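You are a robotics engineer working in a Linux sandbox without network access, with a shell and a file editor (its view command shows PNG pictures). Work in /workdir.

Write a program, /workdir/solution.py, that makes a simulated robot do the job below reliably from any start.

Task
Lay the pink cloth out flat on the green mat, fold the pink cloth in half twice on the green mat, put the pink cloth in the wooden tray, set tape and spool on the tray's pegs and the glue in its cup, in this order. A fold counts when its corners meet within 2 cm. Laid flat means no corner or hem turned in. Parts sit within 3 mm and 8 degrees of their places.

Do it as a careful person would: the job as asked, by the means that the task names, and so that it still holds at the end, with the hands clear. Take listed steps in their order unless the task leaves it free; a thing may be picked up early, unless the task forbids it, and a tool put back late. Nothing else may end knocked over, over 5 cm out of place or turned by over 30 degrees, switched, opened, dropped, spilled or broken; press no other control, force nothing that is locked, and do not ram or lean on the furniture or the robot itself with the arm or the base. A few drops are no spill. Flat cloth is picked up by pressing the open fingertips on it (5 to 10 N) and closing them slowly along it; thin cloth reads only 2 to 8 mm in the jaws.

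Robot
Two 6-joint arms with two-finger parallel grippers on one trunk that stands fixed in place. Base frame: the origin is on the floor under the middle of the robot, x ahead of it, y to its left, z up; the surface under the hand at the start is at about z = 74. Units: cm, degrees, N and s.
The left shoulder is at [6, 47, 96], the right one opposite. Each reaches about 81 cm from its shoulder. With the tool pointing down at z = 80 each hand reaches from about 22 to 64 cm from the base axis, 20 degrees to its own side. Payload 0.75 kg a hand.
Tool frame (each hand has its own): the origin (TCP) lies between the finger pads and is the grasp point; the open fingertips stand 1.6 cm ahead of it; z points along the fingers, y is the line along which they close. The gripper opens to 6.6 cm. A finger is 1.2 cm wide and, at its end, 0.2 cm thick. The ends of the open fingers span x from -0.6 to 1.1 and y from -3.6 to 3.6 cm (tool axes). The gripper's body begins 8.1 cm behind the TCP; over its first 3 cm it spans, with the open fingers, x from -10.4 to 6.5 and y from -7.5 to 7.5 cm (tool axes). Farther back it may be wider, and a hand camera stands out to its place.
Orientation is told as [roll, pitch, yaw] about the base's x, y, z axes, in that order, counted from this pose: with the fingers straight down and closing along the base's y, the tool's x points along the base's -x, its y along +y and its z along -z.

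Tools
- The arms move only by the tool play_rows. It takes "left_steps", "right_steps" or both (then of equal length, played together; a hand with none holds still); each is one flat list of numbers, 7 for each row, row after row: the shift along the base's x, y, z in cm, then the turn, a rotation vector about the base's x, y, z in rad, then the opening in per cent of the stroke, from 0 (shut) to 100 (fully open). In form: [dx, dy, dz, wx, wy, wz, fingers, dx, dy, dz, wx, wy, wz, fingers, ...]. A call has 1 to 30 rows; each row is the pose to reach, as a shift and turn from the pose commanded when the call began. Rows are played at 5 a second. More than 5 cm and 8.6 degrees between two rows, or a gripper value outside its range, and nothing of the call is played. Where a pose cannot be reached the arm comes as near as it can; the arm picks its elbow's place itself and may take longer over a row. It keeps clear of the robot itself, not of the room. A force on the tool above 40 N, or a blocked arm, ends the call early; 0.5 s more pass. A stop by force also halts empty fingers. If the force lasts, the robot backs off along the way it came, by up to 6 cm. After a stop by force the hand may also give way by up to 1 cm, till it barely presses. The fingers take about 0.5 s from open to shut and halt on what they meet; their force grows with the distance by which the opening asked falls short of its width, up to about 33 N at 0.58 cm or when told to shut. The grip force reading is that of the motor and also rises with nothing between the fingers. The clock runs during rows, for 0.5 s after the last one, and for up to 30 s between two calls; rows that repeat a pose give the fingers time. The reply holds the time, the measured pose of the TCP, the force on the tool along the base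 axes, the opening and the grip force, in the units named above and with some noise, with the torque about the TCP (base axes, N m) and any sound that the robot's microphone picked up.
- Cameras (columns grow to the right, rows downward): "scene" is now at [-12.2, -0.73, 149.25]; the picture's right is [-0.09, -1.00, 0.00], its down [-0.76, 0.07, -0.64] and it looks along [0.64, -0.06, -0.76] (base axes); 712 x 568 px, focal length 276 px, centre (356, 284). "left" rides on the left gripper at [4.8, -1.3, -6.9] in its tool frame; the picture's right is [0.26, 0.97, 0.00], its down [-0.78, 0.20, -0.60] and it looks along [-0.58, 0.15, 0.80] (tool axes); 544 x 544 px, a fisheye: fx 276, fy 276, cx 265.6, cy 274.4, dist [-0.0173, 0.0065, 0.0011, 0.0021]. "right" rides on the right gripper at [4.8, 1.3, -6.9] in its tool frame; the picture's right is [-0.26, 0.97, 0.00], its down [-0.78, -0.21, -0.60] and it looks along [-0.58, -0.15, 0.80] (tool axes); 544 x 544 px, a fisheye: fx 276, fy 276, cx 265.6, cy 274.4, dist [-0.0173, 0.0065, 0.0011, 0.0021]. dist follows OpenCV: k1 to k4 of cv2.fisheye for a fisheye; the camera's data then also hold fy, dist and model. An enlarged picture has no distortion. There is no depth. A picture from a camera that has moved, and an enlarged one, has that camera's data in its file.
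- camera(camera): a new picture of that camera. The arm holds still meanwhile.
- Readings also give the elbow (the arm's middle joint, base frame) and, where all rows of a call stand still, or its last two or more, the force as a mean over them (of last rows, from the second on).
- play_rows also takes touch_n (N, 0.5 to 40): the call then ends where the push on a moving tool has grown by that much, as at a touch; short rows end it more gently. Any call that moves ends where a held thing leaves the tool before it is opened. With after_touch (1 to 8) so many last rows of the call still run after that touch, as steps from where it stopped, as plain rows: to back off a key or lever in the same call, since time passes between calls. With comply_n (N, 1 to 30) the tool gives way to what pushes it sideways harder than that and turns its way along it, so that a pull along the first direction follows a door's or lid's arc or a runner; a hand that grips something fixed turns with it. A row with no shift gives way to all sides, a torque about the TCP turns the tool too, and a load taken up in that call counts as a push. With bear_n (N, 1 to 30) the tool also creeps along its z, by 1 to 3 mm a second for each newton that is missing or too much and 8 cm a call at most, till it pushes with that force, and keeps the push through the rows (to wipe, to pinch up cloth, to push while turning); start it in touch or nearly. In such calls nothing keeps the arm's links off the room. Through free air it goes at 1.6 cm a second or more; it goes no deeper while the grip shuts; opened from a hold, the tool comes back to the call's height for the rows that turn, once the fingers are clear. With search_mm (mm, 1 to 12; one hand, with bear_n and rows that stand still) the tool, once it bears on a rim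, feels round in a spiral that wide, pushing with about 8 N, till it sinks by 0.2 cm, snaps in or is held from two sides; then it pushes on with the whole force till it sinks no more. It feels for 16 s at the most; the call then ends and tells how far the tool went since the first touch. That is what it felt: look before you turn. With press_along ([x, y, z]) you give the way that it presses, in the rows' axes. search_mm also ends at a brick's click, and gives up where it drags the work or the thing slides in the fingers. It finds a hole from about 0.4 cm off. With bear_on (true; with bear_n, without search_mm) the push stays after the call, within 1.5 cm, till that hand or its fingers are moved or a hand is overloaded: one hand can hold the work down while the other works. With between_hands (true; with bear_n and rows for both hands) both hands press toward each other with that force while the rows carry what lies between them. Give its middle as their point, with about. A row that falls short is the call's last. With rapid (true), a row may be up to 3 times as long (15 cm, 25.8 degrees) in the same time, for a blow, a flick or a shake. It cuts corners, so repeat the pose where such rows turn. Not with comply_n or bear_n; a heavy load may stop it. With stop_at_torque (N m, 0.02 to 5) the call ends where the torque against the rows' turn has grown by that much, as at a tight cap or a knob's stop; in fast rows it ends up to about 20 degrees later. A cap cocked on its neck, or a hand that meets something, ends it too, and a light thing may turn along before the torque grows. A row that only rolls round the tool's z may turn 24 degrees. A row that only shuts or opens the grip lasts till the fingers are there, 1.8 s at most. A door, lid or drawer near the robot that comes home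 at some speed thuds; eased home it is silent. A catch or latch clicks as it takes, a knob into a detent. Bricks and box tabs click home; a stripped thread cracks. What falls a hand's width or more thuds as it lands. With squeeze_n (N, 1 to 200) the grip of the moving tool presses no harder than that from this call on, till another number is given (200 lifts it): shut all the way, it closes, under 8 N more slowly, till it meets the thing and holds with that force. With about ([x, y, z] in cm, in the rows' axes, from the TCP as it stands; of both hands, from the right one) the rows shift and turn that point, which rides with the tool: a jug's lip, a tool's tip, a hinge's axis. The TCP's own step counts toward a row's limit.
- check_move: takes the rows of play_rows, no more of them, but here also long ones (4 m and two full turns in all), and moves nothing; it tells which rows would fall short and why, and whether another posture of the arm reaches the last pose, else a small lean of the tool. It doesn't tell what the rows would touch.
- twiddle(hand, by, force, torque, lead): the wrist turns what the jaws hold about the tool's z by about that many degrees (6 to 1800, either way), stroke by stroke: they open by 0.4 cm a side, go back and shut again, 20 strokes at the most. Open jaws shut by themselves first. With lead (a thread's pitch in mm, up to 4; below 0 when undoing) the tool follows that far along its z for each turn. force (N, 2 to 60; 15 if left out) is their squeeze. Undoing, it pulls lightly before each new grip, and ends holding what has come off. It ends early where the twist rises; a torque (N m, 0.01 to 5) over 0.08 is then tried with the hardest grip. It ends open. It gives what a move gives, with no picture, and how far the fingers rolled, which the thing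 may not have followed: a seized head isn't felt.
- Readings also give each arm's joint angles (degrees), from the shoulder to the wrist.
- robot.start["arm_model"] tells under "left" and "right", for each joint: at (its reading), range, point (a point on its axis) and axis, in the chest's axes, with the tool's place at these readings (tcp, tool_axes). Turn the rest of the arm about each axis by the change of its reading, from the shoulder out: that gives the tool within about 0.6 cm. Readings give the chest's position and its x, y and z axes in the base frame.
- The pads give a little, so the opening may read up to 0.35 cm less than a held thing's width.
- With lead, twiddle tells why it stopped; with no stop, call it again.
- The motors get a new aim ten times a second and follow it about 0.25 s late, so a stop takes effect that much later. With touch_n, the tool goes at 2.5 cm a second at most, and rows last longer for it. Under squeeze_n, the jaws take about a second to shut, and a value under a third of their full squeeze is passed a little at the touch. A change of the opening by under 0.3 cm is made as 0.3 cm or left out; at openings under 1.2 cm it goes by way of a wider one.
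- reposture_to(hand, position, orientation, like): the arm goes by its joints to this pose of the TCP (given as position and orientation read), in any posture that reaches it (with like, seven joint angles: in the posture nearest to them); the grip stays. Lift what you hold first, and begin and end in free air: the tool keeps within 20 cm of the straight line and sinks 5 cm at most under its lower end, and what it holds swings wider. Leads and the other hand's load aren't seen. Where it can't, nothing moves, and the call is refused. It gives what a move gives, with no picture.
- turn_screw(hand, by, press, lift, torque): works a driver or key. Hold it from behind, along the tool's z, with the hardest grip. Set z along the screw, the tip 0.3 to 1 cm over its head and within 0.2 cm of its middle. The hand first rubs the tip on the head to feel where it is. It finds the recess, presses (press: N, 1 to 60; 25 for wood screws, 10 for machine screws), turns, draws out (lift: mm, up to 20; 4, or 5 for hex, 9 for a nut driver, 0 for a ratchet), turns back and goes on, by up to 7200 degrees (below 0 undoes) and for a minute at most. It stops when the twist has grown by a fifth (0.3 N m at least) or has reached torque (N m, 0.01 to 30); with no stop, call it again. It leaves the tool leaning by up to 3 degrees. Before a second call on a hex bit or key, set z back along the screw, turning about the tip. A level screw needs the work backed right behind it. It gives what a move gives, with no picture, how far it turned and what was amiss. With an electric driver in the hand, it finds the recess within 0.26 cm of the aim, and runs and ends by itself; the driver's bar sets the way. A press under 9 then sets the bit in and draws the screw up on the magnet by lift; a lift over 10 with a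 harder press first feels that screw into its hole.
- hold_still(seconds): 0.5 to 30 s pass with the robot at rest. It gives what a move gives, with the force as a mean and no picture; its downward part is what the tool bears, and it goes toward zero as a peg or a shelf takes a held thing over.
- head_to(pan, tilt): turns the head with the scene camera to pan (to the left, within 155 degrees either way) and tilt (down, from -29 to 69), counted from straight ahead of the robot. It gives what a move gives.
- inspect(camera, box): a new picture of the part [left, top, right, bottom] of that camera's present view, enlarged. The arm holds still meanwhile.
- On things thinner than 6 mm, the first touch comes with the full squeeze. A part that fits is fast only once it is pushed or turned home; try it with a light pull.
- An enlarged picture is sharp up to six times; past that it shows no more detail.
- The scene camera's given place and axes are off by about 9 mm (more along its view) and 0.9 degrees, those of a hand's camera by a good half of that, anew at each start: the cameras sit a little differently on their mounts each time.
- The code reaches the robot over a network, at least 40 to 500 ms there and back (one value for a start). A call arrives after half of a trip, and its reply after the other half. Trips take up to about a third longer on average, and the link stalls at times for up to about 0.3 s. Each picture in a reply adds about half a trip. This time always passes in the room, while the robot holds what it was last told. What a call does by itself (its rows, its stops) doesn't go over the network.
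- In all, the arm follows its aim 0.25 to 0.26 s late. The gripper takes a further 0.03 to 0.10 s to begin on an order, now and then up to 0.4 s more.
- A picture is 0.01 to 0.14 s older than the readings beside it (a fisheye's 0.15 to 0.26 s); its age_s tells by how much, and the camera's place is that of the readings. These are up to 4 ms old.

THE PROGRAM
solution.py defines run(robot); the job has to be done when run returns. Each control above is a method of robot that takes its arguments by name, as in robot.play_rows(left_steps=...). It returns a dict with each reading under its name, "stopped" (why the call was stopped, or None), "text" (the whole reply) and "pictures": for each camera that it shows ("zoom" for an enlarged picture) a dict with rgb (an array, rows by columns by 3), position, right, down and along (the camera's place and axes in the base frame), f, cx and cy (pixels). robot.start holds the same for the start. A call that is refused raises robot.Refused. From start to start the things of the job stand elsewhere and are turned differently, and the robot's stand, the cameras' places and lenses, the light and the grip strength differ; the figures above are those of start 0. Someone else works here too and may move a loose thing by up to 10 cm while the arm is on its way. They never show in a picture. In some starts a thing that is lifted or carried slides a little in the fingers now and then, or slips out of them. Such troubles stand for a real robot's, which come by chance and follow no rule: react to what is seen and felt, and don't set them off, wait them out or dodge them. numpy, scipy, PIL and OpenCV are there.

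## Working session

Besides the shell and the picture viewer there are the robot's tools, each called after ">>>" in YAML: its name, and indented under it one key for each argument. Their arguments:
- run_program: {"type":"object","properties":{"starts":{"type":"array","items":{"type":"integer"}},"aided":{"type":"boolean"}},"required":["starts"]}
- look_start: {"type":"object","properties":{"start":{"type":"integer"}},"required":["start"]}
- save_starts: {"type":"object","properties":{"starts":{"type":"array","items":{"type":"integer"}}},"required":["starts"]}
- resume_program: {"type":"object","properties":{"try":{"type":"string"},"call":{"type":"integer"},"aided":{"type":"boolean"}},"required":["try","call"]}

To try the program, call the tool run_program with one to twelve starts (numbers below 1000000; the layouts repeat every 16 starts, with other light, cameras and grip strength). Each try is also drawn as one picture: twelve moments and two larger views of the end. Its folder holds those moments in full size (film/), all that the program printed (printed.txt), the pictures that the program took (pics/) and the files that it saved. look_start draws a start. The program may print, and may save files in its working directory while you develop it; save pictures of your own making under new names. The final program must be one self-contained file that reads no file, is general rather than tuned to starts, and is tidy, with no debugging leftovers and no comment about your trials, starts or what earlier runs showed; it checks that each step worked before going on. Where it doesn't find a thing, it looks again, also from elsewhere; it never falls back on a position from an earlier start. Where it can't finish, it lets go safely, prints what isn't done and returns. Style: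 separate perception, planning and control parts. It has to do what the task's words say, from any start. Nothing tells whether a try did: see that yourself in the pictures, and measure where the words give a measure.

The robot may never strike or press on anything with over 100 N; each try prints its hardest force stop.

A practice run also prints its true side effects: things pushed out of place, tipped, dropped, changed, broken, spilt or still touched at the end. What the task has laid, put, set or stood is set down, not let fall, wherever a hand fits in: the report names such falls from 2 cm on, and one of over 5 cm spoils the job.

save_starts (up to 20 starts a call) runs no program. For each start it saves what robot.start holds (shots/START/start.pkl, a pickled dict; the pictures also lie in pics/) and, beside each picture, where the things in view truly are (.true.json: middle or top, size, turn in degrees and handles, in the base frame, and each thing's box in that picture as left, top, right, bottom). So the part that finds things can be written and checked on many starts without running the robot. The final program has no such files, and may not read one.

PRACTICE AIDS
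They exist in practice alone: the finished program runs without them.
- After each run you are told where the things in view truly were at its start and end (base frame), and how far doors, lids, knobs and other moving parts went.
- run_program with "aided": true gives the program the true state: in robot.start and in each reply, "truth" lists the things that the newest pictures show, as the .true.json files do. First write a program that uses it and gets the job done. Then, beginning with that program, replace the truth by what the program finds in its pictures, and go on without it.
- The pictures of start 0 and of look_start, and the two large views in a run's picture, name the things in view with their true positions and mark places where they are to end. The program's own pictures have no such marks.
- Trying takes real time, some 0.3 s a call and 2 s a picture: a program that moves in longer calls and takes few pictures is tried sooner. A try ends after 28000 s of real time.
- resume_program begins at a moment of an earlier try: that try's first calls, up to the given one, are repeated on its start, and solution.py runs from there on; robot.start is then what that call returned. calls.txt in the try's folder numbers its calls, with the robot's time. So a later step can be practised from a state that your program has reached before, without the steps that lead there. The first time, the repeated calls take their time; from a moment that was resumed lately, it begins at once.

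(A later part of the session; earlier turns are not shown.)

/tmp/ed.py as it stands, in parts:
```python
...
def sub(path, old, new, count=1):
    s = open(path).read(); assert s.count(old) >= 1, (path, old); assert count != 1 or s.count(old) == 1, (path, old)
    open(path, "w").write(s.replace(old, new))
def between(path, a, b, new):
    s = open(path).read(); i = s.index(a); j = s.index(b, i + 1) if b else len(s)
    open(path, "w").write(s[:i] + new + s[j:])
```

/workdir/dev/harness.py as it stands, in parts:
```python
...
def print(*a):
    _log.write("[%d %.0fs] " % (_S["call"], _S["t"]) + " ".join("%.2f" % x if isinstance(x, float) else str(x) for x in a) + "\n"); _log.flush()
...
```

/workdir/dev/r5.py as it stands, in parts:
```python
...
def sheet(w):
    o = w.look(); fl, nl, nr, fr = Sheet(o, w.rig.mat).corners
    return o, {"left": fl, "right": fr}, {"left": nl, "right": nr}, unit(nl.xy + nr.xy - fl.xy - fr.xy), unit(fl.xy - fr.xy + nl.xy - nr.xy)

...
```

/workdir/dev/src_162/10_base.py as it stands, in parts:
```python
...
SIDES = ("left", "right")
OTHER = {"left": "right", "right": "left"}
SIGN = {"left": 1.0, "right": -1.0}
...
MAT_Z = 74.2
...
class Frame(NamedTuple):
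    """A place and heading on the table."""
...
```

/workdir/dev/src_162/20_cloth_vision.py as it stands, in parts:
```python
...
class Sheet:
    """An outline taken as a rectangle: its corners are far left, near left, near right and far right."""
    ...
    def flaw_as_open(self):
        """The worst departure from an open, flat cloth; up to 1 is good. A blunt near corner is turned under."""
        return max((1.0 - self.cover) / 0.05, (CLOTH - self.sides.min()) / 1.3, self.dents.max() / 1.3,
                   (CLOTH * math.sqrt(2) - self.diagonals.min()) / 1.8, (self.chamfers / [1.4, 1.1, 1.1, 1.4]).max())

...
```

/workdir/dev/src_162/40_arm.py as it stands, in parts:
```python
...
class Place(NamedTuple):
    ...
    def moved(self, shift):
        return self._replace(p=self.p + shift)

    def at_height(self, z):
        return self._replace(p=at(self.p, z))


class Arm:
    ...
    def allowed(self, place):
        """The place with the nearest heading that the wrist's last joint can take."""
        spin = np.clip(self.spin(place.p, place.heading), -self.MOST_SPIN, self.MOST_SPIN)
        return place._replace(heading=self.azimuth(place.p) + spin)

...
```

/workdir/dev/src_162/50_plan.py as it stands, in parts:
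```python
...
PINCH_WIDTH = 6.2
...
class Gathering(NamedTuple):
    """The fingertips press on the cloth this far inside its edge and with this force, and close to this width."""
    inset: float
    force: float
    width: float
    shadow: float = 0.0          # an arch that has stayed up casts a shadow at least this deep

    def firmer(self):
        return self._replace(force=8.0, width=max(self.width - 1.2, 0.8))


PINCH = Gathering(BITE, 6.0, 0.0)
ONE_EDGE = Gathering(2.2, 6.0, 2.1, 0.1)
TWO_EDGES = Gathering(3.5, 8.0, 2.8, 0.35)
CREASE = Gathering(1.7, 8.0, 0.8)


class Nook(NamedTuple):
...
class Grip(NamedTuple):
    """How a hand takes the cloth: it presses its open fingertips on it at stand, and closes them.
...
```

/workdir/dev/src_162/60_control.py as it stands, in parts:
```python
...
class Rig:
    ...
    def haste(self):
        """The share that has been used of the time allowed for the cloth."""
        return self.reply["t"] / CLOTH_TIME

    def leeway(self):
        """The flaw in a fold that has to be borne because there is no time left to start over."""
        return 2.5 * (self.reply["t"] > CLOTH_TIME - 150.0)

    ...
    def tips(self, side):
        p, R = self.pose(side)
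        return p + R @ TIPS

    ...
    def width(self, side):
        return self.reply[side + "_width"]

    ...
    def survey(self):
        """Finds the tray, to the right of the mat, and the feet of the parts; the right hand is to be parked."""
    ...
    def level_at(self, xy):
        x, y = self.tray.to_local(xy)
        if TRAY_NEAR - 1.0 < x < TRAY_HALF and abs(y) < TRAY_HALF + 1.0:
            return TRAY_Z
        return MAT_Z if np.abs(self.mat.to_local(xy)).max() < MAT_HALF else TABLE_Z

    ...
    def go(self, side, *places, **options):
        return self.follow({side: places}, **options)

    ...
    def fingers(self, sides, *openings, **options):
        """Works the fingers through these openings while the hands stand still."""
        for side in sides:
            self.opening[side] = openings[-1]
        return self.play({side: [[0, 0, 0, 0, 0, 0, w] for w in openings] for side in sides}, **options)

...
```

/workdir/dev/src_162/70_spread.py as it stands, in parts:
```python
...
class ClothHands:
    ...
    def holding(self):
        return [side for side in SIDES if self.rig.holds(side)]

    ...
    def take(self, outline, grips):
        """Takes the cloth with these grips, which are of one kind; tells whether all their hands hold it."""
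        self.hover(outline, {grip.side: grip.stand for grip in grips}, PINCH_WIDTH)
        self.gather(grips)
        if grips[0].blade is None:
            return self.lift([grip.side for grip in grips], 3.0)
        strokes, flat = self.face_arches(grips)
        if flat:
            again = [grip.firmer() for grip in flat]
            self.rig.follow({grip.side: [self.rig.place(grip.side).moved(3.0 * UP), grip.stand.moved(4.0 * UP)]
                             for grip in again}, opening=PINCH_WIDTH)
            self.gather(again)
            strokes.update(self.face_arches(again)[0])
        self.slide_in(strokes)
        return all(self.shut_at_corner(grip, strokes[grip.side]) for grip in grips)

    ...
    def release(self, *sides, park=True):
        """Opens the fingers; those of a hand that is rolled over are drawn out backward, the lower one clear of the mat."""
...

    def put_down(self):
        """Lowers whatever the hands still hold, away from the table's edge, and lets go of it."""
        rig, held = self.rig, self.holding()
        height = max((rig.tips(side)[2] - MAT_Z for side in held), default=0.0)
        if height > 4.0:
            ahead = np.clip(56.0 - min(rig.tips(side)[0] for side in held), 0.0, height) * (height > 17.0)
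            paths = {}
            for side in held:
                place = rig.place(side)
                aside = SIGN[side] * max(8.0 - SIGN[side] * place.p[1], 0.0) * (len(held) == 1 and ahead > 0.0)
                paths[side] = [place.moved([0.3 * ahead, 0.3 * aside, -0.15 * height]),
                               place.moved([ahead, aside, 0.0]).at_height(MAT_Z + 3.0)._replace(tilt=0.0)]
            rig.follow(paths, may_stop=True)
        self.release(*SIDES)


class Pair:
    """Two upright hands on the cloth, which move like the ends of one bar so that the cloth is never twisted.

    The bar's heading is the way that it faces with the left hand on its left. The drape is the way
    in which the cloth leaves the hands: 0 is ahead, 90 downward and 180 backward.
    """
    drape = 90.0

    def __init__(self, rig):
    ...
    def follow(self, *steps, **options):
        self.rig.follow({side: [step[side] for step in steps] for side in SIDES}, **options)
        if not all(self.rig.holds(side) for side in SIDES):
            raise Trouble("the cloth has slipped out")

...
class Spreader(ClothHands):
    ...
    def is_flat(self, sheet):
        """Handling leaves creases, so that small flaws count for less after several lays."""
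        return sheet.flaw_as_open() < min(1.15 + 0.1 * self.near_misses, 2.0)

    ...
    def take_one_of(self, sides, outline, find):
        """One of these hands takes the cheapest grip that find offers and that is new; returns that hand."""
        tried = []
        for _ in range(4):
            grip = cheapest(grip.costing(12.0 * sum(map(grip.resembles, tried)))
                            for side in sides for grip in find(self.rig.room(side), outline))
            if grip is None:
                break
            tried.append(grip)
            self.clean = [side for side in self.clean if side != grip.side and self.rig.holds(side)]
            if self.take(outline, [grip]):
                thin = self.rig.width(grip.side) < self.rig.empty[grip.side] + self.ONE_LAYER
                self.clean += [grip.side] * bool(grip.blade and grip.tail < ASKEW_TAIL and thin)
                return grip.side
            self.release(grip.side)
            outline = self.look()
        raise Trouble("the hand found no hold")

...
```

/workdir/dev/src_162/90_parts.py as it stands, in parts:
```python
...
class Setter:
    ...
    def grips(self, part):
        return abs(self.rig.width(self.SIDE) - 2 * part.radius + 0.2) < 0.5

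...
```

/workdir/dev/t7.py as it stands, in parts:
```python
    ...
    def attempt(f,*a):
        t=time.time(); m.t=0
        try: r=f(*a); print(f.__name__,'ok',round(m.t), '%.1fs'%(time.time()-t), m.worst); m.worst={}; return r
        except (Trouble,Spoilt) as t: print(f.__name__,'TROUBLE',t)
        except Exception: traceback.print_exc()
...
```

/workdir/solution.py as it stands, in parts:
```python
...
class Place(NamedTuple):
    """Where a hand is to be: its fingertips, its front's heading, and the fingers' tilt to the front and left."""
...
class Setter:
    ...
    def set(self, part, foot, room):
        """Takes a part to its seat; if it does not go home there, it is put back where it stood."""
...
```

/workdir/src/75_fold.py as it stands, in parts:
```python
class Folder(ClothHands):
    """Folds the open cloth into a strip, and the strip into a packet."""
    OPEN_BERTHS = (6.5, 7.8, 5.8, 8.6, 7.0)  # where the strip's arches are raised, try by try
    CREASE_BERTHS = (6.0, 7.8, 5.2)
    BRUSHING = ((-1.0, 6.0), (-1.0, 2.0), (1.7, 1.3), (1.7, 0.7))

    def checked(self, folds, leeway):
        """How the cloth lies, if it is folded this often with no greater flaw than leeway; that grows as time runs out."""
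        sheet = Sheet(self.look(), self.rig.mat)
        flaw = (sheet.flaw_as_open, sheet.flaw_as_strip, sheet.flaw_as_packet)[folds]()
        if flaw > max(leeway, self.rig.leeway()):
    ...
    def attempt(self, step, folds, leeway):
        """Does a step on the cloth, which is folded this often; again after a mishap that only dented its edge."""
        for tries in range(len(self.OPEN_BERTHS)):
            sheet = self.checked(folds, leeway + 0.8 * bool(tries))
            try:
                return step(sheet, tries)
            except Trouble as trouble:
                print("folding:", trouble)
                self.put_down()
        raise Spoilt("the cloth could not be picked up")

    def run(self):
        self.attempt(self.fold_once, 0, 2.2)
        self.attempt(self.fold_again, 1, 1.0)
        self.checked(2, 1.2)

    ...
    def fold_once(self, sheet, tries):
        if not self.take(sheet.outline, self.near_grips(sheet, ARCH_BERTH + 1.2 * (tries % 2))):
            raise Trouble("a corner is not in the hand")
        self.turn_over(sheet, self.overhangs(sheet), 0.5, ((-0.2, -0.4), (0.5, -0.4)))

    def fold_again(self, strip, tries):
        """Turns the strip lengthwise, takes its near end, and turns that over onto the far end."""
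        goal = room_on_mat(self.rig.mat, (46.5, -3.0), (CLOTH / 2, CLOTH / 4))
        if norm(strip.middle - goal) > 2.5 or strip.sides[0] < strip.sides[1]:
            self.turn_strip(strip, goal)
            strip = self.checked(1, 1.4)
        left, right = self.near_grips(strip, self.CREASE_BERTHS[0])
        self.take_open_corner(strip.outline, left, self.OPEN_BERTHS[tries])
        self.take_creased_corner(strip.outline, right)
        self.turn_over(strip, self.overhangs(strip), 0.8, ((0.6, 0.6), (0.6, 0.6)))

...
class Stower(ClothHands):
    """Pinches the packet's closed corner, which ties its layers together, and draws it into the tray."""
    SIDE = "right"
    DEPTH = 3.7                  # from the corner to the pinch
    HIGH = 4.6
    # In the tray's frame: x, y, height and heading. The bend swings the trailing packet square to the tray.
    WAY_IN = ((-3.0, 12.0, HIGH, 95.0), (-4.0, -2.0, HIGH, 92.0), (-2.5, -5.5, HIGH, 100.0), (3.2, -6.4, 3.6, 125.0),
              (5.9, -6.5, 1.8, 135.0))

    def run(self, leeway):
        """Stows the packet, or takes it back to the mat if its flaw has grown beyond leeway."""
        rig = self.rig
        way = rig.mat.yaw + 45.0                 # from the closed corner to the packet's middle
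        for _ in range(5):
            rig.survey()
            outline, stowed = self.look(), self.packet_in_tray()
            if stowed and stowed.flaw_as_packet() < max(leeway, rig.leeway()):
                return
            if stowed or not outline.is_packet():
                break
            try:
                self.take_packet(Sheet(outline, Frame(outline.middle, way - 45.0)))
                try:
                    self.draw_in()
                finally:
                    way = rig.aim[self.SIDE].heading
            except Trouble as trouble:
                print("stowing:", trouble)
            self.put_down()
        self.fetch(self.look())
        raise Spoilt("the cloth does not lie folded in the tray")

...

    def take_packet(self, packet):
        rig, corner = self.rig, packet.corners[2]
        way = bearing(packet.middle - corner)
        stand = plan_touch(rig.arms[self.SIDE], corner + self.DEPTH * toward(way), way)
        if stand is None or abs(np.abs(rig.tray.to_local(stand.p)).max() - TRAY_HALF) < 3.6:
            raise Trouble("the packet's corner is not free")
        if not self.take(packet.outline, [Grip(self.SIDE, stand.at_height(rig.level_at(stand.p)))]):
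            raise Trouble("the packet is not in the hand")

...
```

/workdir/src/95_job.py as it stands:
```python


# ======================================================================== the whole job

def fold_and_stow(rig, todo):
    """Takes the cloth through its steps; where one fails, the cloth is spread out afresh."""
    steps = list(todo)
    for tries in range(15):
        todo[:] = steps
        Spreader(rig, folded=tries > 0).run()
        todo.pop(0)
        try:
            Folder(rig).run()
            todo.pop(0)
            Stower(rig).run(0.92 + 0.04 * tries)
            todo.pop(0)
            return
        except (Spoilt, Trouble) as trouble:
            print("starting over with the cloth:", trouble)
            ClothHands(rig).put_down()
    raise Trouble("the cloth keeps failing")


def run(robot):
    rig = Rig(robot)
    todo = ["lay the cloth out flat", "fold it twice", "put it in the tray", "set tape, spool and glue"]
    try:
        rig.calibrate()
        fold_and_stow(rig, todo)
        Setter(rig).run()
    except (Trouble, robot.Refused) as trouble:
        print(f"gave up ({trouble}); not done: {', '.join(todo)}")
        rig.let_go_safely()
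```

```bash
cd /workdir; grep -n "class Sheet" -A62 src/20_cloth_vision.py; grep -n "def plan_touch" -A16 src/50_plan.py; grep -n "def allowed" -A10 src/40_arm.py; grep -n "def upright" -A8 src/40_arm.py;  grep -n "def track" -A14 src/40_arm.py; grep -n "def way_round" -A10 src/40_arm.py
```

```text
149:class Sheet:
150-    """An outline taken as a rectangle: its corners are far left, near left, near right and far right."""
151-    DIAGONALS = np.array([[1, 1], [-1, 1], [-1, -1], [1, -1]])
152-
153-    def __init__(self, outline, frame):
154-        self.outline = outline
155-        local = frame.to_local(outline.points)
156-        ends = np.array([np.argmax(local @ way) for way in self.DIAGONALS])
157-        hems = np.split(np.roll(outline.points, -ends[0], 0), (ends[1:] - ends[0]) % len(local))
158-        self.corners = np.array([crossing(hem_line(hems[k - 1][::-1]), hem_line(hems[k]), outline.points[ends[k]])
159-                                 for k in range(4)])
160-        chords = np.roll(self.corners, -1, 0) - self.corners
161-        self.middle = self.corners.mean(0)
162-        self.middles = self.corners + chords / 2                  # left, near, right, far
163-        self.inwards = np.array([toward(bearing(chord) + 90.0) for chord in chords])
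164-        self.sides = np.linalg.norm(chords, axis=1)
165-        self.diagonals = np.linalg.norm(self.corners[:2] - self.corners[2:], axis=1)
166-        self.chamfers = np.array([-outline.depth(corner) for corner in self.corners])
167-        self.dents = np.array([((hem[15:-15] - middle) @ inward).max(initial=0.0)
168-                               for hem, middle, inward in zip(hems, self.middles, self.inwards)])
169-        self.extent = np.abs(local).max()
170-        self.cover = outline.area / CLOTH ** 2
171-
172-    def flaw_as_open(self):
173-        """The worst departure from an open, flat cloth; up to 1 is good. A blunt near corner is turned under."""
174-        return max((1.0 - self.cover) / 0.05, (CLOTH - self.sides.min()) / 1.3, self.dents.max() / 1.3,
175-                   (CLOTH * math.sqrt(2) - self.diagonals.min()) / 1.8, (self.chamfers / [1.4, 1.1, 1.1, 1.4]).max())
176-
177-    def flaw_as_strip(self):
178-        """The same for a cloth folded once; a layer that misses its mate makes a side longer."""
179-        excess = self.sides - np.where(self.sides > self.sides.mean(), CLOTH + 0.1, CLOTH / 2 - 0.4)
180-        return max(excess.max() / 1.25, -excess.min() / 2.2, abs(self.diagonals[0] - self.diagonals[1]) / 3.1,
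181-                   self.dents.max() / 1.9, self.chamfers.max() / 2.2, abs(2.0 * self.cover - 1.0) / 0.11)
182-
183-    def flaw_as_packet(self):
184-        """The same for a cloth folded twice, with the second crease at its near side and the loose corners far left."""
185-        excess = np.maximum(self.sides - (CLOTH / 2 - 0.3), 0.0)
186-        return max(math.hypot(2.0 * excess[0], excess[3]) / 2.0, excess.max() / 2.0, (CLOTH / 2 - self.sides.min()) / 3.5,
187-                   self.dents.max() / 2.2, self.chamfers[0] / 2.0, abs(4.0 * self.cover - 1.0) / 0.15)
188-
189-
190-def find_far_corners(outline, heading, width):
191-    """The left and right corners of an end of this width that faces about this way; a hand may hide the right one."""
192-    forward, leftward = Frame(np.zeros(2), heading).to_local(outline.points).T
193-    far = forward > forward.max() - 7.0
194-    left, right = (np.where(far, forward + sign * leftward, -np.inf).argmax() for sign in (1, -1))
195-    hem = np.roll(outline.points, -right, 0)[:(left - right) % len(far)][10:-10]
196-    if len(hem) < 15:
197-        raise Trouble("the far end is not in view")
198-    *way, x, y = cv2.fitLine(hem.astype(np.float32), cv2.DIST_L1, 0, 0.01, 0.01).ravel()
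199-    end = Frame(np.array([x, y], float), heading + wrap(bearing(way) - 90.0 - heading, 180.0))
200-    beyond, across = end.to_local(outline.points).T
201-    across = across[beyond > -3.0]
202-    hidden = np.ptp(across) < width - 1.5
203-    return end.to_base([[0.0, across.max()], [0.0, across.max() - width if hidden else across.min()]])
204-
205-
206-# ======================================================================== perception: cloth, from a hand
207-
208-def near_cloth_mask(rgb):
209-    """The cloth in a hand camera's picture, where it may be washed out to white and tints the dark fingers."""
210-    red, green, blue = cv2.split(cv2.GaussianBlur(rgb.astype(np.float32), (0, 0), 1.0))
211-    pink = (red - green > 12.0) & (blue - green > -0.2 * (red - green)) & (red > 60.0)
65:def plan_touch(arm, xy, heading):
66-    """The most upright place with both fingertips on the mat about this point, or None if it is out of reach."""
67-    tilt = arm.level_tilt(at(xy, MAT_Z + 3.0), heading)
68-    if tilt is None or abs(arm.spin(xy, heading)) > Arm.MOST_SPIN:
69-        return None
70-    return standing_on(xy, heading, tilt)
71-
72-
73-class Blade(NamedTuple):
74-    """A hand that is rolled over to one side, so that its lower finger can slide under the cloth."""
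75-    arm: Arm
76-    heading: float
77-    roll: float
78-
79-    def place(self, xy, height, width):
80-        """The hand's place with its lower fingertip this high over a point of the mat."""
81-        place = Place(at(xy, MAT_Z + height), self.heading, 0.0, self.roll)
140:    def allowed(self, place):
141-        """The place with the nearest heading that the wrist's last joint can take."""
142-        spin = np.clip(self.spin(place.p, place.heading), -self.MOST_SPIN, self.MOST_SPIN)
143-        return place._replace(heading=self.azimuth(place.p) + spin)
144-
145-    def upright(self, place):
146-        """The place with the fingers turned straight down, and its heading kept as far as the last joint allows."""
147-        last = math.degrees(self.joints_for(place)[5])
148-        spin = wrap(self.spin(place.p, place.heading) + last) - last
149-        return Place(place.p, self.azimuth(place.p) + np.clip(spin, -self.MOST_SPIN, self.MOST_SPIN))
150-
145:    def upright(self, place):
146-        """The place with the fingers turned straight down, and its heading kept as far as the last joint allows."""
147-        last = math.degrees(self.joints_for(place)[5])
148-        spin = wrap(self.spin(place.p, place.heading) + last) - last
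149-        return Place(place.p, self.azimuth(place.p) + np.clip(spin, -self.MOST_SPIN, self.MOST_SPIN))
150-
151-    def overreach(self, p, fingers):
152-        """How far the wrist would be beyond its reach with the fingers pointing this way."""
153-        wrist = p - (self.hand + TIP_AHEAD) * fingers - self.errors[9:12]
125:    def track(self, start, end, turning, count):
126-        """Joint readings along a straight way on which the hand turns by this much against the arm."""
127-        places = []
128-        for u in np.linspace(0.0, 1.0, count):
129-            p = start.p + u * (end.p - start.p)
130-            heading = self.azimuth(p) + self.spin(start.p, start.heading) + u * turning
131-            places.append(Place(p, heading, *(start[2:] + u * np.subtract(end[2:], start[2:]))))
132-        return np.unwrap([self.joints_for(place) for place in places], axis=0)
133-
134-    def way_round(self, start, end):
135-        """The turn from one heading to another that keeps the last joint within its range."""
136-        short = wrap(self.spin(end.p, end.heading) - self.spin(start.p, start.heading))
137-        last = self.track(start, end, short, 5)[-1, 5]
138-        return short if abs(last) <= math.pi else short + math.copysign(360.0, last)
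139-
134:    def way_round(self, start, end):
135-        """The turn from one heading to another that keeps the last joint within its range."""
136-        short = wrap(self.spin(end.p, end.heading) - self.spin(start.p, start.heading))
137-        last = self.track(start, end, short, 5)[-1, 5]
138-        return short if abs(last) <= math.pi else short + math.copysign(360.0, last)
139-
140-    def allowed(self, place):
141-        """The place with the nearest heading that the wrist's last joint can take."""
142-        spin = np.clip(self.spin(place.p, place.heading), -self.MOST_SPIN, self.MOST_SPIN)
143-        return place._replace(heading=self.azimuth(place.p) + spin)
144-
```

```bash
cd /workdir; ls -t dev/*.py | head -60 | tr '\n' ' '; grep -l "Stower\|stow" dev/*.py | tr '\n' ' '; echo; grep -h "DEPTH\b" dev/*.py | cut -c1-160 | sort | uniq | head; for d in $(ls -d runs/*_start* | awk -F'[/_]' '$2>=90 && $2<161'); do if grep -q "STAGE take_packet" $d/log.txt 2>/dev/null; then echo -n "$d D=$(grep -m1 -o 'DEPTH = [0-9.]*' $d/solution.py) "; grep -E "STAGE take_packet" -A6 $d/log.txt | grep -E "take \[" | sed -e 's/.*-> //' | tr '\n' ' '; grep -E "^.*STOWED" $d/log.txt | sed -e 's/.*STOWED //' | cut -c1-14 | tr '\n' ';'; echo; fi; done | tail -40
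```

```text
dev/hooks.py dev/t7.py dev/f1.py dev/r15.py dev/st1.py dev/r14.py dev/covers.py dev/m7.py dev/m6.py dev/m5.py dev/m4.py dev/bites.py dev/m3.py dev/m2.py dev/moved.py dev/harness.py dev/slides.py dev/brief.py dev/mock.py dev/arch.py dev/mouths.py dev/t9.py dev/t8.py dev/r13.py dev/r12.py dev/r11.py dev/r10.py dev/r9.py dev/r8.py dev/r7.py dev/r6.py dev/p2.py dev/t6.py dev/t5.py dev/t4.py dev/t2.py dev/t3.py dev/t1.py dev/p1.py dev/r5.py dev/r4.py dev/m1.py dev/r3.py dev/h1.py dev/r1.py dev/r2.py dev/b1.py dev/load.py dev/a6.py dev/a5.py dev/e4.py dev/a4.py dev/a3.py dev/a2.py dev/grid.py dev/e3.py dev/a1.py dev/cam.py dev/e2.py dev/lib0.py dev/brief.py dev/f1.py dev/hooks.py dev/r14.py dev/r15.py dev/t7.py 
runs/119_start10 D= True;
runs/119_start11 D= False;
runs/119_start14 D= False;
runs/119_start4 D= False;
runs/119_start8 D= True;
runs/120_start8 D= True;
runs/121_start13 D= False;
runs/131_start13 D= True;
runs/132_start8 D= True;
runs/141_start6 D=DEPTH = 3.7 True [1.4, 0.23] False gap 1.3 ;True gap 1.6 [;
runs/141_start7 D=DEPTH = 3.7 True [1.4, 0.21] True [6.21, 0.73] False gap 2.2 ;False gap 2.7 ;False gap 2.7 ;False gap 2.7 ;False gap 2.7 ;
runs/141_start9 D=DEPTH = 3.7 True [1.4, 0.22] False gap 1.8 ;True gap 2.5 [;
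runs/145_start10 D=DEPTH = 3.7 True [1.42, 0.18] False gap 2.8 ;True gap 7.8 [;
```

```bash
cd /workdir; for d in runs/162_start*; do tail -1 $d/log.txt; done; sed -n 1,40p src/10_base.py; cat src/90_parts.py
```

```text
[426 887s] real time 1811
[511 1119s] real time 2480
[435 939s] real time 2401
[353 817s] real time 2031
[375 882s] real time 1869
[355 880s] real time 2164
[358 877s] real time 1953
[432 896s] real time 2223
[508 964s] real time 2304
[408 892s] real time 2339
[411 801s] real time 1785
[294 746s] real time 1994
"""Spread, fold and stow a cloth, then set tape, spool and glue on the tray's fittings.

Parts: geometry, perception, arm model, planning, control, and the steps of the job.
Units are cm, degrees and N in the base frame; joint angles are in radians.
"""
import copy
import itertools
import math
from typing import NamedTuple

import cv2
import numpy as np
from scipy.optimize import least_squares
from scipy.spatial.transform import Rotation

SIDES = ("left", "right")
OTHER = {"left": "right", "right": "left"}
SIGN = {"left": 1.0, "right": -1.0}
UP = np.array([0.0, 0.0, 1.0])
DOWNWARD = [0, 0, -1]

TABLE_Z = 74.0
MAT_Z = 74.2
MAT_HALF = 23.0                  # the mat's lines are 2 cm apart and end 2 cm inside its edge
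CLOTH = 35.0                     # the side of the square cloth
CLOTH_TIME = 2600.0              # seconds after which no new try at the cloth is begun
STROKE = 6.6
TIP_AHEAD = 1.6                  # from the TCP to the fingertips
TIP_CORNER_X = 0.93              # tool x of the fingertip corner that the hand camera sees
TIPS = np.array([0.35, 0.0, TIP_AHEAD])
TOOL_DOWN = np.diag([-1.0, 1.0, -1.0])


class Trouble(Exception):
    """A step did not go as planned and has to be looked at again."""


class Spoilt(Exception):
    """The cloth has lost its shape or place and has to be spread out afresh."""



# ======================================================================== the job: parts

class Hold(NamedTuple):
    """A held part's foot and axis in the tool's axes, the foot counted from the fingertips."""
    foot: np.ndarray
    axis: np.ndarray


class Setter:
    """Sets the parts on their pegs and in the cup, with the right hand."""
    SIDE = "right"

    def __init__(self, rig):
        self.rig, self.arm = rig, rig.arms[self.SIDE]

    def is_seated(self, part, foot):
        return foot is not None and norm(self.rig.tray.to_local(foot) - part.seat) < 0.35

    def run(self):
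        rig = self.rig
        for _ in range(9):
            try:
                rig.park(self.SIDE)
                rig.survey()
                part = next((part for part in PARTS if not self.is_seated(part, self.find(part))), None)
                if part is None:
                    return
                foot = rig.standing.pop(part)
                self.set(part, foot, rig.room(self.SIDE))
            except Trouble as trouble:
                print("setting:", trouble)
        raise Trouble("not all parts are in their places")

    def find(self, part):
        """A part's foot; one that the scene camera does not show is looked for with the hand's camera."""
        rig = self.rig
        for spot in rig.tray.to_base([[-17.0, 2.0], [-17.0, -17.0], [-17.0, 17.0], [0.0, -15.0]]):
            if part in rig.standing:
                break
            rig.go(self.SIDE, Place(at(spot, TABLE_Z + 18.0), rig.tray.yaw), opening=STROKE, settle=2)
            rig.spot(rig.hand_view(self.SIDE), part, spot, 16.0)
        if part not in rig.standing:
            raise Trouble(f"the {part.name} is not in view")
        return rig.standing[part]

    def grips(self, part):
        return abs(self.rig.width(self.SIDE) - 2 * part.radius + 0.2) < 0.5

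    def set(self, part, foot, room):
        """Takes a part to its seat; if it does not go home there, it is put back where it stood."""
        rig, side = self.rig, self.SIDE
        try:
            hold = self.pick(part, foot, room)
            home = rig.place(side)
            route = room.route(part, home, self.over_seat(part, hold, part.lip + 1.3))
            try:
                rig.go(side, *route[:2], speed=2.0)
                rig.go(side, *route[2:], speed=2.0, settle=2)
                if not any(self.insert(part, hold) for _ in range(3)):
                    raise Trouble(f"the {part.name} does not go home")
            except Trouble:
                if self.grips(part):
                    rig.go(side, rig.place(side).at_height(route[2].p[2]), route[1], route[0], speed=1.5, settle=1)
                    rig.go(side, home, speed=0.6, touch_n=10.0, may_stop=True)
                raise
        finally:
            rig.fingers([side], max(grasp_opening(part), rig.opening[side]))
            rig.go(side, rig.place(side).moved((part.height - part.grip + 2.0) * UP), speed=1.5, may_stop=True)

    def pick(self, part, expected, room):
        rig, side = self.rig, self.SIDE
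        grasp = room.grasp(part, expected)
        above = grasp.at_height(expected[2] + max(part.height, 3.0) + 1.5)
        if part.height > 5.0:
            above = above.moved(at(-3.0 * toward(above.heading), 0.0))
        rig.go(side, above.at_height(TABLE_Z + 15.0), above, opening=STROKE, settle=2)
        foot = refit_part(rig.hand_view(side), part, expected)
        if foot is None:
            raise Trouble(f"the {part.name} is not where it was")
        grasp = grasp._replace(p=foot + part.grip * UP)
        rig.opening[side] = grasp_opening(part)
        rig.home_in({side: grasp.at_height(foot[2] + part.height + 0.5)}, 0.2)
        rig.go(side, grasp, speed=1.0, settle=1)
        rig.fingers([side], 0.0, 0.0, squeeze_n=part.squeeze)
        if not self.grips(part):
            raise Trouble(f"the {part.name} is not in the hand")
        R = rig.pose(side)[1]
        return Hold((foot - rig.tips(side)) @ R * [1, 0, 1], UP @ R * [1, 0, 1])

    def over_seat(self, part, hold, height):
        """The place at which the held part stands upright, this high over its seat."""
        tilt = math.degrees(math.atan2(-hold.axis[0], -hold.axis[2]))
        place = Place(at(self.rig.tray.to_base(part.seat), TRAY_Z + height), self.rig.tray.yaw, tilt)
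        return place.moved(-self.arm.rotation(place) @ hold.foot)

    def sight(self, part, hold):
        """Sees the tray and the held part in one picture; returns how the part is held."""
        rig = self.rig
        view, tips, R = rig.hand_view(self.SIDE), rig.tips(self.SIDE), rig.pose(self.SIDE)[1]
        self.rig.tray = fit_tray(view, self.rig.tray) or self.rig.tray
        foot, axis, share = fit_part(view, part, tips + R @ hold.foot, turn("z", rig.aim[self.SIDE].heading),
                                     (0.2, 0.05, 0.06, 0.003, 0.02))
        if share < 0.35:
            raise Trouble(f"the {part.name} has shifted in the hand")
        return Hold((foot - tips) @ R, axis @ R)

    def height_over_seat(self, hold):
        return (self.rig.tips(self.SIDE) + self.rig.pose(self.SIDE)[1] @ hold.foot)[2] - TRAY_Z

    def insert(self, part, hold):
        """One try at lowering the part onto its seat; after a miss it is over the seat again."""
        rig, side = self.rig, self.SIDE
        hold = self.sight(part, hold)
        rig.home_in({side: self.over_seat(part, hold, part.lip + 0.3)}, 0.08)
        rig.sink(side, 1.2, touch_n=5.0)
        if self.height_over_seat(hold) > part.lip - 0.55:
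            rig.fingers([side], 0.0, 0.0, 0.0, bear_n=6.0, search_mm=3, press_along=DOWNWARD)
        hold = self.sight(part, hold)
        if self.height_over_seat(hold) > part.lip - 0.55:
            rig.go(side, self.over_seat(part, hold, part.lip + 1.0), speed=1.0, settle=2)
            return False
        rig.go(side, self.over_seat(part, hold, 0.0), speed=0.6, settle=1, may_stop=True)
        return True
```

```bash
cd /workdir; rm -rf dev/src_163; grep -n "class Grip" -A22 src/50_plan.py; grep -n "PINCH_WIDTH" src/*.py | cut -c1-140; cat dev/t7.py | cut -c1-170; cat > /tmp/e4.py <<'EOF'
exec(open("/tmp/ed.py").read())
sub("src/50_plan.py","Gathering(3.5, 8.0, 2.8, 0.35)","Gathering(3.5, 6.0, 2.0, 0.35)")
sub("src/50_plan.py","""casts a shadow at least this deep
""","""casts a shadow at least this deep
    opening: float = PINCH_WIDTH
""")
sub("src/50_plan.py","CREASE = Gathering(1.7, 8.0, 0.8)\n","CREASE = Gathering(1.7, 8.0, 0.8)\nTOP_LAYER = PINCH._replace(opening=5.0)\n")
sub("src/70_spread.py","for grip in grips}, PINCH_WIDTH)","for grip in grips}, grips[0].gathering.opening)")
between("src/70_spread.py","    def put_down(self):","class Pair:",'''    def put_down(self):
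        """Lowers whatever the hands still hold, away from the table's edge, and lets go of it."""
        rig, held = self.rig, self.holding()
        for _ in range(3):
            height = max((rig.tips(side)[2] - MAT_Z for side in held), default=0.0)
            if height < 4.5:
                break
            hanging, paths = height > 17.0, {}
            if hanging and len(held) == 1:
                self.release(OTHER[held[0]])
            ahead = hanging * np.clip(56.0 - min(rig.tips(side)[0] for side in held), 0.0, height)
            for side in held:
                place = rig.place(side)
                aside = SIGN[side] * max(8.0 - SIGN[side] * place.p[1], 0.0) * (hanging and len(held) == 1)
                low = place.moved([ahead, aside, 0.0]).at_height(MAT_Z + 3.0)._replace(tilt=0.0)
                paths[side] = [rig.arms[side].allowed(step)
                               for step in (place.moved([0.3 * ahead, 0.3 * aside, -0.15 * height]), low)]
            if not rig.follow(paths, may_stop=True):
                break
        self.release(*SIDES)


''')
sub("src/70_spread.py","return sheet.flaw_as_open() < min(1.15 + 0.1 * self.near_misses, 2.0)","return sheet.flaw_as_open() < max(min(1.15 + 0.03 * self.near_misses, 1.5), 0.8 * self.rig.leeway())")
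sub("src/70_spread.py","            if grip is None:\n                break\n            tried","            if grip is None or self.rig.haste() > 1.0:\n                break\n            tried")
sub("src/75_fold.py","(6.5, 7.8, 5.8, 8.6, 7.0)  #","(6.5, 7.8, 5.8)    #")
sub("src/75_fold.py","leeway + 0.8 * bool(tries))","leeway * (1.35 if tries else 1.0))")
sub("src/75_fold.py","self.checked(2, 1.2)","self.checked(2, 1.0)")
sub("src/75_fold.py","self.checked(1, 1.4)","self.checked(1, 1.25)")
sub("src/75_fold.py","((-0.2, -0.4), (0.5, -0.4))","((0.0, -0.65), (0.5, -0.65))")
sub("src/75_fold.py","((0.6, 0.6), (0.6, 0.6))","((0.35, 0.55), (0.35, 0.55))")
sub("src/75_fold.py","    HIGH = 4.6\n","    HIGH = 4.6\n    THICK = 0.26                 # a pinch that reads more has bunched several layers, which shifts them unseen\n")
sub("src/75_fold.py","""        for _ in range(5):
            rig.survey()""","""        for tries in range(5):
            rig.survey()""")
sub("src/75_fold.py","""self.take_packet(Sheet(outline, Frame(outline.middle, way - 45.0)))
""","""self.take_packet(Sheet(outline, Frame(outline.middle, way - 45.0)), PINCH if tries else TOP_LAYER)
                if rig.width(self.SIDE) > rig.empty[self.SIDE] + self.THICK:
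                    leeway -= 0.25
""")
sub("src/75_fold.py","def take_packet(self, packet):","def take_packet(self, packet, gathering):")
sub("src/75_fold.py","""        if not self.take(packet.outline, [Grip(self.SIDE, stand.at_height(rig.level_at(stand.p)))]):""","""        if not self.take(packet.outline, [Grip(self.SIDE, stand.at_height(rig.level_at(stand.p)), gathering=gathering)]):""")
sub("src/95_job.py","""            todo.pop(0)
            return
""","""            todo.pop(0)
            if rig.leeway():
                print("time ran short, so the cloth may lie less true than asked")
            return
""")
sub("src/10_base.py","CLOTH_TIME = 2600.0 ","CLOTH_TIME = 1250.0 ")
EOF
python3 /tmp/e4.py; diff -r dev/src_162 src | grep -c '^[<>]'; sed -n '/def put_down/,/class Pair/p' src/70_spread.py
```

```text
114:class Grip(NamedTuple):
115-    """How a hand takes the cloth: it presses its open fingertips on it at stand, and closes them.
116-
117-    With no blade that is a pinch. With one it only raises an arch in the edge; the blade then slips
118-    under the arch and along to the corner, and holds that by its faces, which leaves no crease.
119-    """
120-    side: str
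121-    stand: Place
122-    cost: float = 0.0
123-    nook: Nook = None
124-    gathering: Gathering = PINCH
125-    blade: Blade = None
126-    tail: float = TAIL
127-    exact: bool = False          # whether the hand camera is to guide it to the corner
128-
129-    def costing(self, more):
130-        return self._replace(cost=self.cost + more)
131-
132-    def firmer(self):
133-        """The grip for a second try at an arch; the first may have drawn the corner in."""
134-        return self._replace(stand=self.stand.moved(at(self.nook.along, 0.0)), gathering=self.gathering.firmer())
135-
136-    def resembles(self, other):
src/50_plan.py:5:PINCH_WIDTH = 6.2
src/50_plan.py:48:    near, far = (edge[np.argmax(lengths > distance + k * PINCH_WIDTH / 2)] for k in (-1, 1))
src/50_plan.py:148:        return [nook.point(distance + k * PINCH_WIDTH / 2, shift) for k in (-1, 1)]
src/50_plan.py:158:                    for rank, stand in enumerate(stands) if stand and room.hand_clearance(stand, PINCH_WIDTH) > 0.3)
src/70_spread.py:37:        self.hover(outline, {grip.side: grip.stand for grip in grips}, PINCH_WIDTH)
src/70_spread.py:45:                             for grip in again}, opening=PINCH_WIDTH)
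src/70_spread.py:154:            rig.fingers(upright, PINCH_WIDTH)
exec(open('/workdir/dev/mock.py').read())
import traceback,time
find_bite=lambda *a: Bite(2.2,4.0); _k=[0]
def find_mouth(v,e,i): _k[0]+=1; return Mouth(e[:2], 0.3*(_k[0]%3>0))
pass; find_corner=lambda v,e,*a: e
def G(g): return g and (g.side, "B%+d/%d" % (g.blade.roll, g.blade.heading) if g.blade else "P", g.stand.p[:2], round(g.stand.heading), round(g.stand.tilt), round(float(g
_lo=ClothHands.lay_off
def _lay(w,*a):
    w.holding=lambda: []
    try: _lo(w,*a)
    finally: del w.holding
ClothHands.lay_off=_lay
for n in (0,3):
    m,rig=mock_rig(n); rig.scene=View(m.start['pictures']['scene'])
    print(rig.mat)
    sp=Spreader(rig,False); m.poly=square(sp.goal); sp.run(); sheet=Sheet(sp.look(),rig.mat); print(sheet.sides, sheet.flaw_as_open())
    def attempt(f,*a):
        t=time.time(); m.t=0
        try: r=f(*a); print(f.__name__,'ok',round(m.t), '%.1fs'%(time.time()-t), m.worst); m.worst={}; return r
        except (Trouble,Spoilt) as t: print(f.__name__,'TROUBLE',t)
        except Exception: traceback.print_exc()
    rooms=lambda: {s:rig.room(s) for s in SIDES}
    for c in ((47,-2),(45,-10),(42,5),(50,8)):
      for ang in (0,20,40,-20,-40):
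        m.poly=(np.array(square((0,0)))@turn('z',ang)[:2,:2].T+c).tolist(); o=sp.look(); g=end_grips(rooms(),o,0); print(c,ang,g and [G(x) for x in g])
    m.poly=(np.array(square((0,0)))@turn('z',12)[:2,:2].T+sp.goal+[-3,3]).tolist(); attempt(sp.work_on,Sheet(sp.look(),rig.mat)); print('slid',sp.slid)
    m.poly=square(sp.goal); o=sp.look()
    attempt(sp.lay_from_end,o,end_grips(rooms(),o,0))
    far=[plan_bite(rig.room(s),o,Nook(sheet.corners[k],np.array([-1.,0]),sheet.inwards[j])) for s,k,j in (('left',0,0),('right',3,2))]; print([G(x) for x in far])
    if all(far): attempt(sp.lay_from_end,o,far)
    m.poly=[[66,13],[47,12],[30,-11],[52,-8]]
    attempt(sp.find_diagonal,sp.look()); sp.clean=sp.clean or ["left"]; attempt(sp.find_end); sp.put_down()
    m.poly=square(sp.goal)
    f=Folder(rig)
    attempt(f.fold_once,sheet,0)
    m.poly=square((45.5,-5.5),8.75,17.5); strip=Sheet(f.look(),rig.mat); print(strip.flaw_as_strip())
    attempt(f.turn_strip,strip,np.array([46.5,-3]))
    m.poly=square((46.5,-3),17.5,8.75); strip=Sheet(f.look(),rig.mat); print(strip.flaw_as_strip())
    attempt(f.fold_again,strip,0); _d=Outline.depth; Outline.depth=lambda o,xy: -5 if __import__("sys")._getframe(1).f_code.co_name=="take_open_corner" else _d(o,xy); att
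    m.poly=square((45,-3),8.75); p=Sheet(f.look(),rig.mat); print(p.flaw_as_packet())
    s=Stower(rig); attempt(s.take_packet,p); attempt(s.draw_in); attempt(s.fetch,p.outline); attempt(s.packet_in_tray)
59
    def put_down(self):
        """Lowers whatever the hands still hold, away from the table's edge, and lets go of it."""
        rig, held = self.rig, self.holding()
        for _ in range(3):
            height = max((rig.tips(side)[2] - MAT_Z for side in held), default=0.0)
            if height < 4.5:
                break
            hanging, paths = height > 17.0, {}
            if hanging and len(held) == 1:
                self.release(OTHER[held[0]])
            ahead = hanging * np.clip(56.0 - min(rig.tips(side)[0] for side in held), 0.0, height)
            for side in held:
                place = rig.place(side)
                aside = SIGN[side] * max(8.0 - SIGN[side] * place.p[1], 0.0) * (hanging and len(held) == 1)
                low = place.moved([ahead, aside, 0.0]).at_height(MAT_Z + 3.0)._replace(tilt=0.0)
                paths[side] = [rig.arms[side].allowed(step)
                               for step in (place.moved([0.3 * ahead, 0.3 * aside, -0.15 * height]), low)]
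            if not rig.follow(paths, may_stop=True):
                break
        self.release(*SIDES)


class Pair:
```

```bash
cd /workdir; cat > /tmp/e5.py <<'EOF'
exec(open("/tmp/ed.py").read())
sub("src/70_spread.py","if height < 4.5:","if height < 4.0:")
sub("src/70_spread.py",'''        """Handling leaves creases, so that small flaws count for less after several lays."""
        return sheet.flaw_as_open() < max(min(1.15 + 0.03 * self.near_misses, 1.5), 0.8 * self.rig.leeway())''','''        """Handling leaves creases, so that small flaws count for less after several lays, and when the time is up."""
        return sheet.flaw_as_open() < (2.0 if self.rig.haste() > 1.0 else min(1.15 + 0.03 * self.near_misses, 1.5))''')
sub("src/60_control.py","CLOTH_TIME - 150.0","CLOTH_TIME - 200.0")
sub("dev/t7.py","attempt(s.take_packet,p)","attempt(s.take_packet,p,TOP_LAYER); rig.go('right',Place(np.array([32.,-16,110]),0.)); rig.go('left',Place(np.array([32.,16,110]),60.)); rig.fingers(['left'],6.0); attempt(s.put_down); attempt(s.run,0.92); attempt(s.take_packet,p,PINCH)")
EOF
python3 /tmp/e5.py; cat src/*.py > solution.py; head -12 dev/mock.py | cut -c1-150; python3 dev/t7.py | grep -v "^(" | cut -c1-110; awk 'length>120{print FILENAME": "FNR": "length}' src/*.py
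python3 - <<'EOF'
import ast,re
src=open("/workdir/solution.py").read(); t=ast.parse(src)
names=set()
for n in ast.walk(t):
    if isinstance(n,(ast.FunctionDef,ast.ClassDef)): names.add(n.name)
    if isinstance(n,ast.Name) and isinstance(n.ctx,ast.Store): names.add(n.id)
    if isinstance(n,ast.arg): names.add(n.arg)
    if isinstance(n,ast.alias): names.add((n.asname or n.name).split(".")[0])
print("once:",[x for x in names if len(re.findall(r"\b%s\b"%x,src))<2])
import builtins
used={n.id for n in ast.walk(t) if isinstance(n,ast.Name) and isinstance(n.ctx,ast.Load)}
exc={n.name for n in ast.walk(t) if isinstance(n,ast.ExceptHandler) and n.name}
print("undefined:",used-names-exc-set(dir(builtins)))
attrs={n.attr for n in ast.walk(t) if isinstance(n,ast.Attribute) and isinstance(n.value,ast.Name) and n.value.id in("self","rig")}
stored={n.attr for n in ast.walk(t) if isinstance(n,ast.Attribute) and isinstance(n.ctx,ast.Store)}
print("attrs:",attrs-names-stored)
for f in ast.walk(t):
    if isinstance(f,ast.FunctionDef):
        loads={n.id for n in ast.walk(f) if isinstance(n,ast.Name) and isinstance(n.ctx,ast.Load)}
        st={n.id for n in ast.walk(f) if isinstance(n,ast.Name) and isinstance(n.ctx,ast.Store)}|{a.arg for a in f.args.args}
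        u=st-loads-{"_","self"}
        if u: print(f.name,u)
EOF
```

```text
exec(open('/workdir/dev/load.py').read())
class Mock:
    """Perfect arms and a flat polygon for cloth."""
    class Refused(Exception): pass
    def __init__(s, n):
        s.start=pickle.load(open(f'/workdir/shots/{n}/start.pkl','rb')); s.arms={h:Arm(h,s.start) for h in SIDES}
        s.pose={h:s.arms[h].read_pose(s.start) for h in SIDES}; s.w={h:6.6 for h in SIDES}; s.t=0; s.poly=None; s.worst={}; s.taut=29
    def reply(s):
        r={'stopped':None,'t':s.t,'text':''}
        for h in SIDES:
            p,R=s.pose[h]; r[h+'_position']=p; r[h+'_orientation']=Rotation.from_matrix(R@TOOL_DOWN).as_euler('xyz',degrees=True); r[h+'_width']=max(s
        return r
Frame(origin=array([ 50.1 , -10.95]), yaw=0.0)
[35.31 35.39 35.34 35.22] 0.24423761721154338
work_on ok 14 0.3s {}
slid True
lay_from_end ok 67 1.1s {('left', np.float64(30.0), np.float64(10.0), np.float64(75.0)): (0.0, array([ -46.,  
[('left', 'B-45/14', array([59.4 ,  6.98]), -75, 32, 2.0), ('right', 'B+45/0', array([ 59.31, -22.92]), 90, 4,
lay_from_end ok 83 1.2s {('right', np.float64(25.0), np.float64(-25.0), np.float64(110.0)): (0.0, array([ 20.,
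find_diagonal TROUBLE the cloth has slipped out
find_end ok 158 2.8s {}
fold_once ok 77 1.8s {('left', np.float64(30.0), np.float64(5.0), np.float64(80.0)): (0.0, array([ -47.,   43.
0.5502852244336935
turn_strip ok 20 0.2s {}
0.7120224574998957
fold_again TROUBLE a layer is not in the hand
fold_again ok 105 1.6s {('left', np.float64(30.0), np.float64(5.0), np.float64(75.0)): (0.0, array([ -50.,   4
0.6987364228905301
take_packet ok 11 0.0s {}
put_down ok 12 0.1s {}
stowing: the packet's corner is not free
stowing: the packet's corner is not free
stowing: the packet's corner is not free
stowing: the packet's corner is not free
run TROUBLE the cloth does not lie folded in the tray
take_packet ok 11 0.1s {}
draw_in ok 14 0.1s {}
fetch ok 0 0.0s {}
packet_in_tray ok 0 0.1s {}
Frame(origin=array([50.63, -9.16]), yaw=0.8593693706337291)
[35.39 35.26 35.38 35.36] 0.2586919196447985
work_on ok 14 0.2s {}
slid True
lay_from_end ok 85 1.0s {('left', np.float64(30.0), np.float64(10.0), np.float64(75.0)): (0.0, array([ -44.,  
[('left', 'B-45/15', array([59.98,  8.74]), -75, 30, 1.9), ('right', 'B+36/0', array([ 59.82, -20.92]), 90, 12
lay_from_end ok 83 1.0s {}
find_diagonal TROUBLE the cloth has slipped out
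find_end ok 177 2.5s {}
fold_once ok 76 1.7s {('left', np.float64(30.0), np.float64(10.0), np.float64(80.0)): (0.0, array([ -44.,   38
0.5570643079944887
turn_strip ok 19 0.2s {}
0.7212310714233041
fold_again TROUBLE a layer is not in the hand
fold_again ok 105 1.6s {('left', np.float64(30.0), np.float64(5.0), np.float64(75.0)): (0.0, array([ -50.,   4
0.8504697926481536
take_packet ok 11 0.0s {}
put_down ok 12 0.0s {}
stowing: the packet's corner is not free
stowing: the packet's corner is not free
stowing: the packet's corner is not free
stowing: the packet's corner is not free
run TROUBLE the cloth does not lie folded in the tray
take_packet ok 11 0.1s {}
draw_in ok 14 0.1s {}
fetch ok 0 0.0s {}
packet_in_tray ok 0 0.1s {}
src/20_cloth_vision.py: 81: 122
src/20_cloth_vision.py: 186: 122
src/20_cloth_vision.py: 223: 127
src/30_part_vision.py: 33: 122
src/50_plan.py: 173: 125
src/55_part_plan.py: 12: 124
src/55_part_plan.py: 17: 127
src/55_part_plan.py: 33: 121
src/55_part_plan.py: 36: 124
src/55_part_plan.py: 42: 128
src/55_part_plan.py: 45: 124
src/55_part_plan.py: 51: 131
src/60_control.py: 239: 136
src/70_spread.py: 123: 126
src/70_spread.py: 132: 122
src/70_spread.py: 138: 128
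src/70_spread.py: 148: 124
src/70_spread.py: 157: 122
src/70_spread.py: 221: 125
src/70_spread.py: 266: 121
src/70_spread.py: 267: 121
src/70_spread.py: 320: 121
src/70_spread.py: 404: 125
src/70_spread.py: 410: 128
src/70_spread.py: 416: 127
src/75_fold.py: 10: 123
src/75_fold.py: 127: 123
src/75_fold.py: 183: 121
src/75_fold.py: 196: 121
src/75_fold.py: 212: 127
once: []
undefined: set()
attrs: {'_replace'}
hand_place {'drape'}
```

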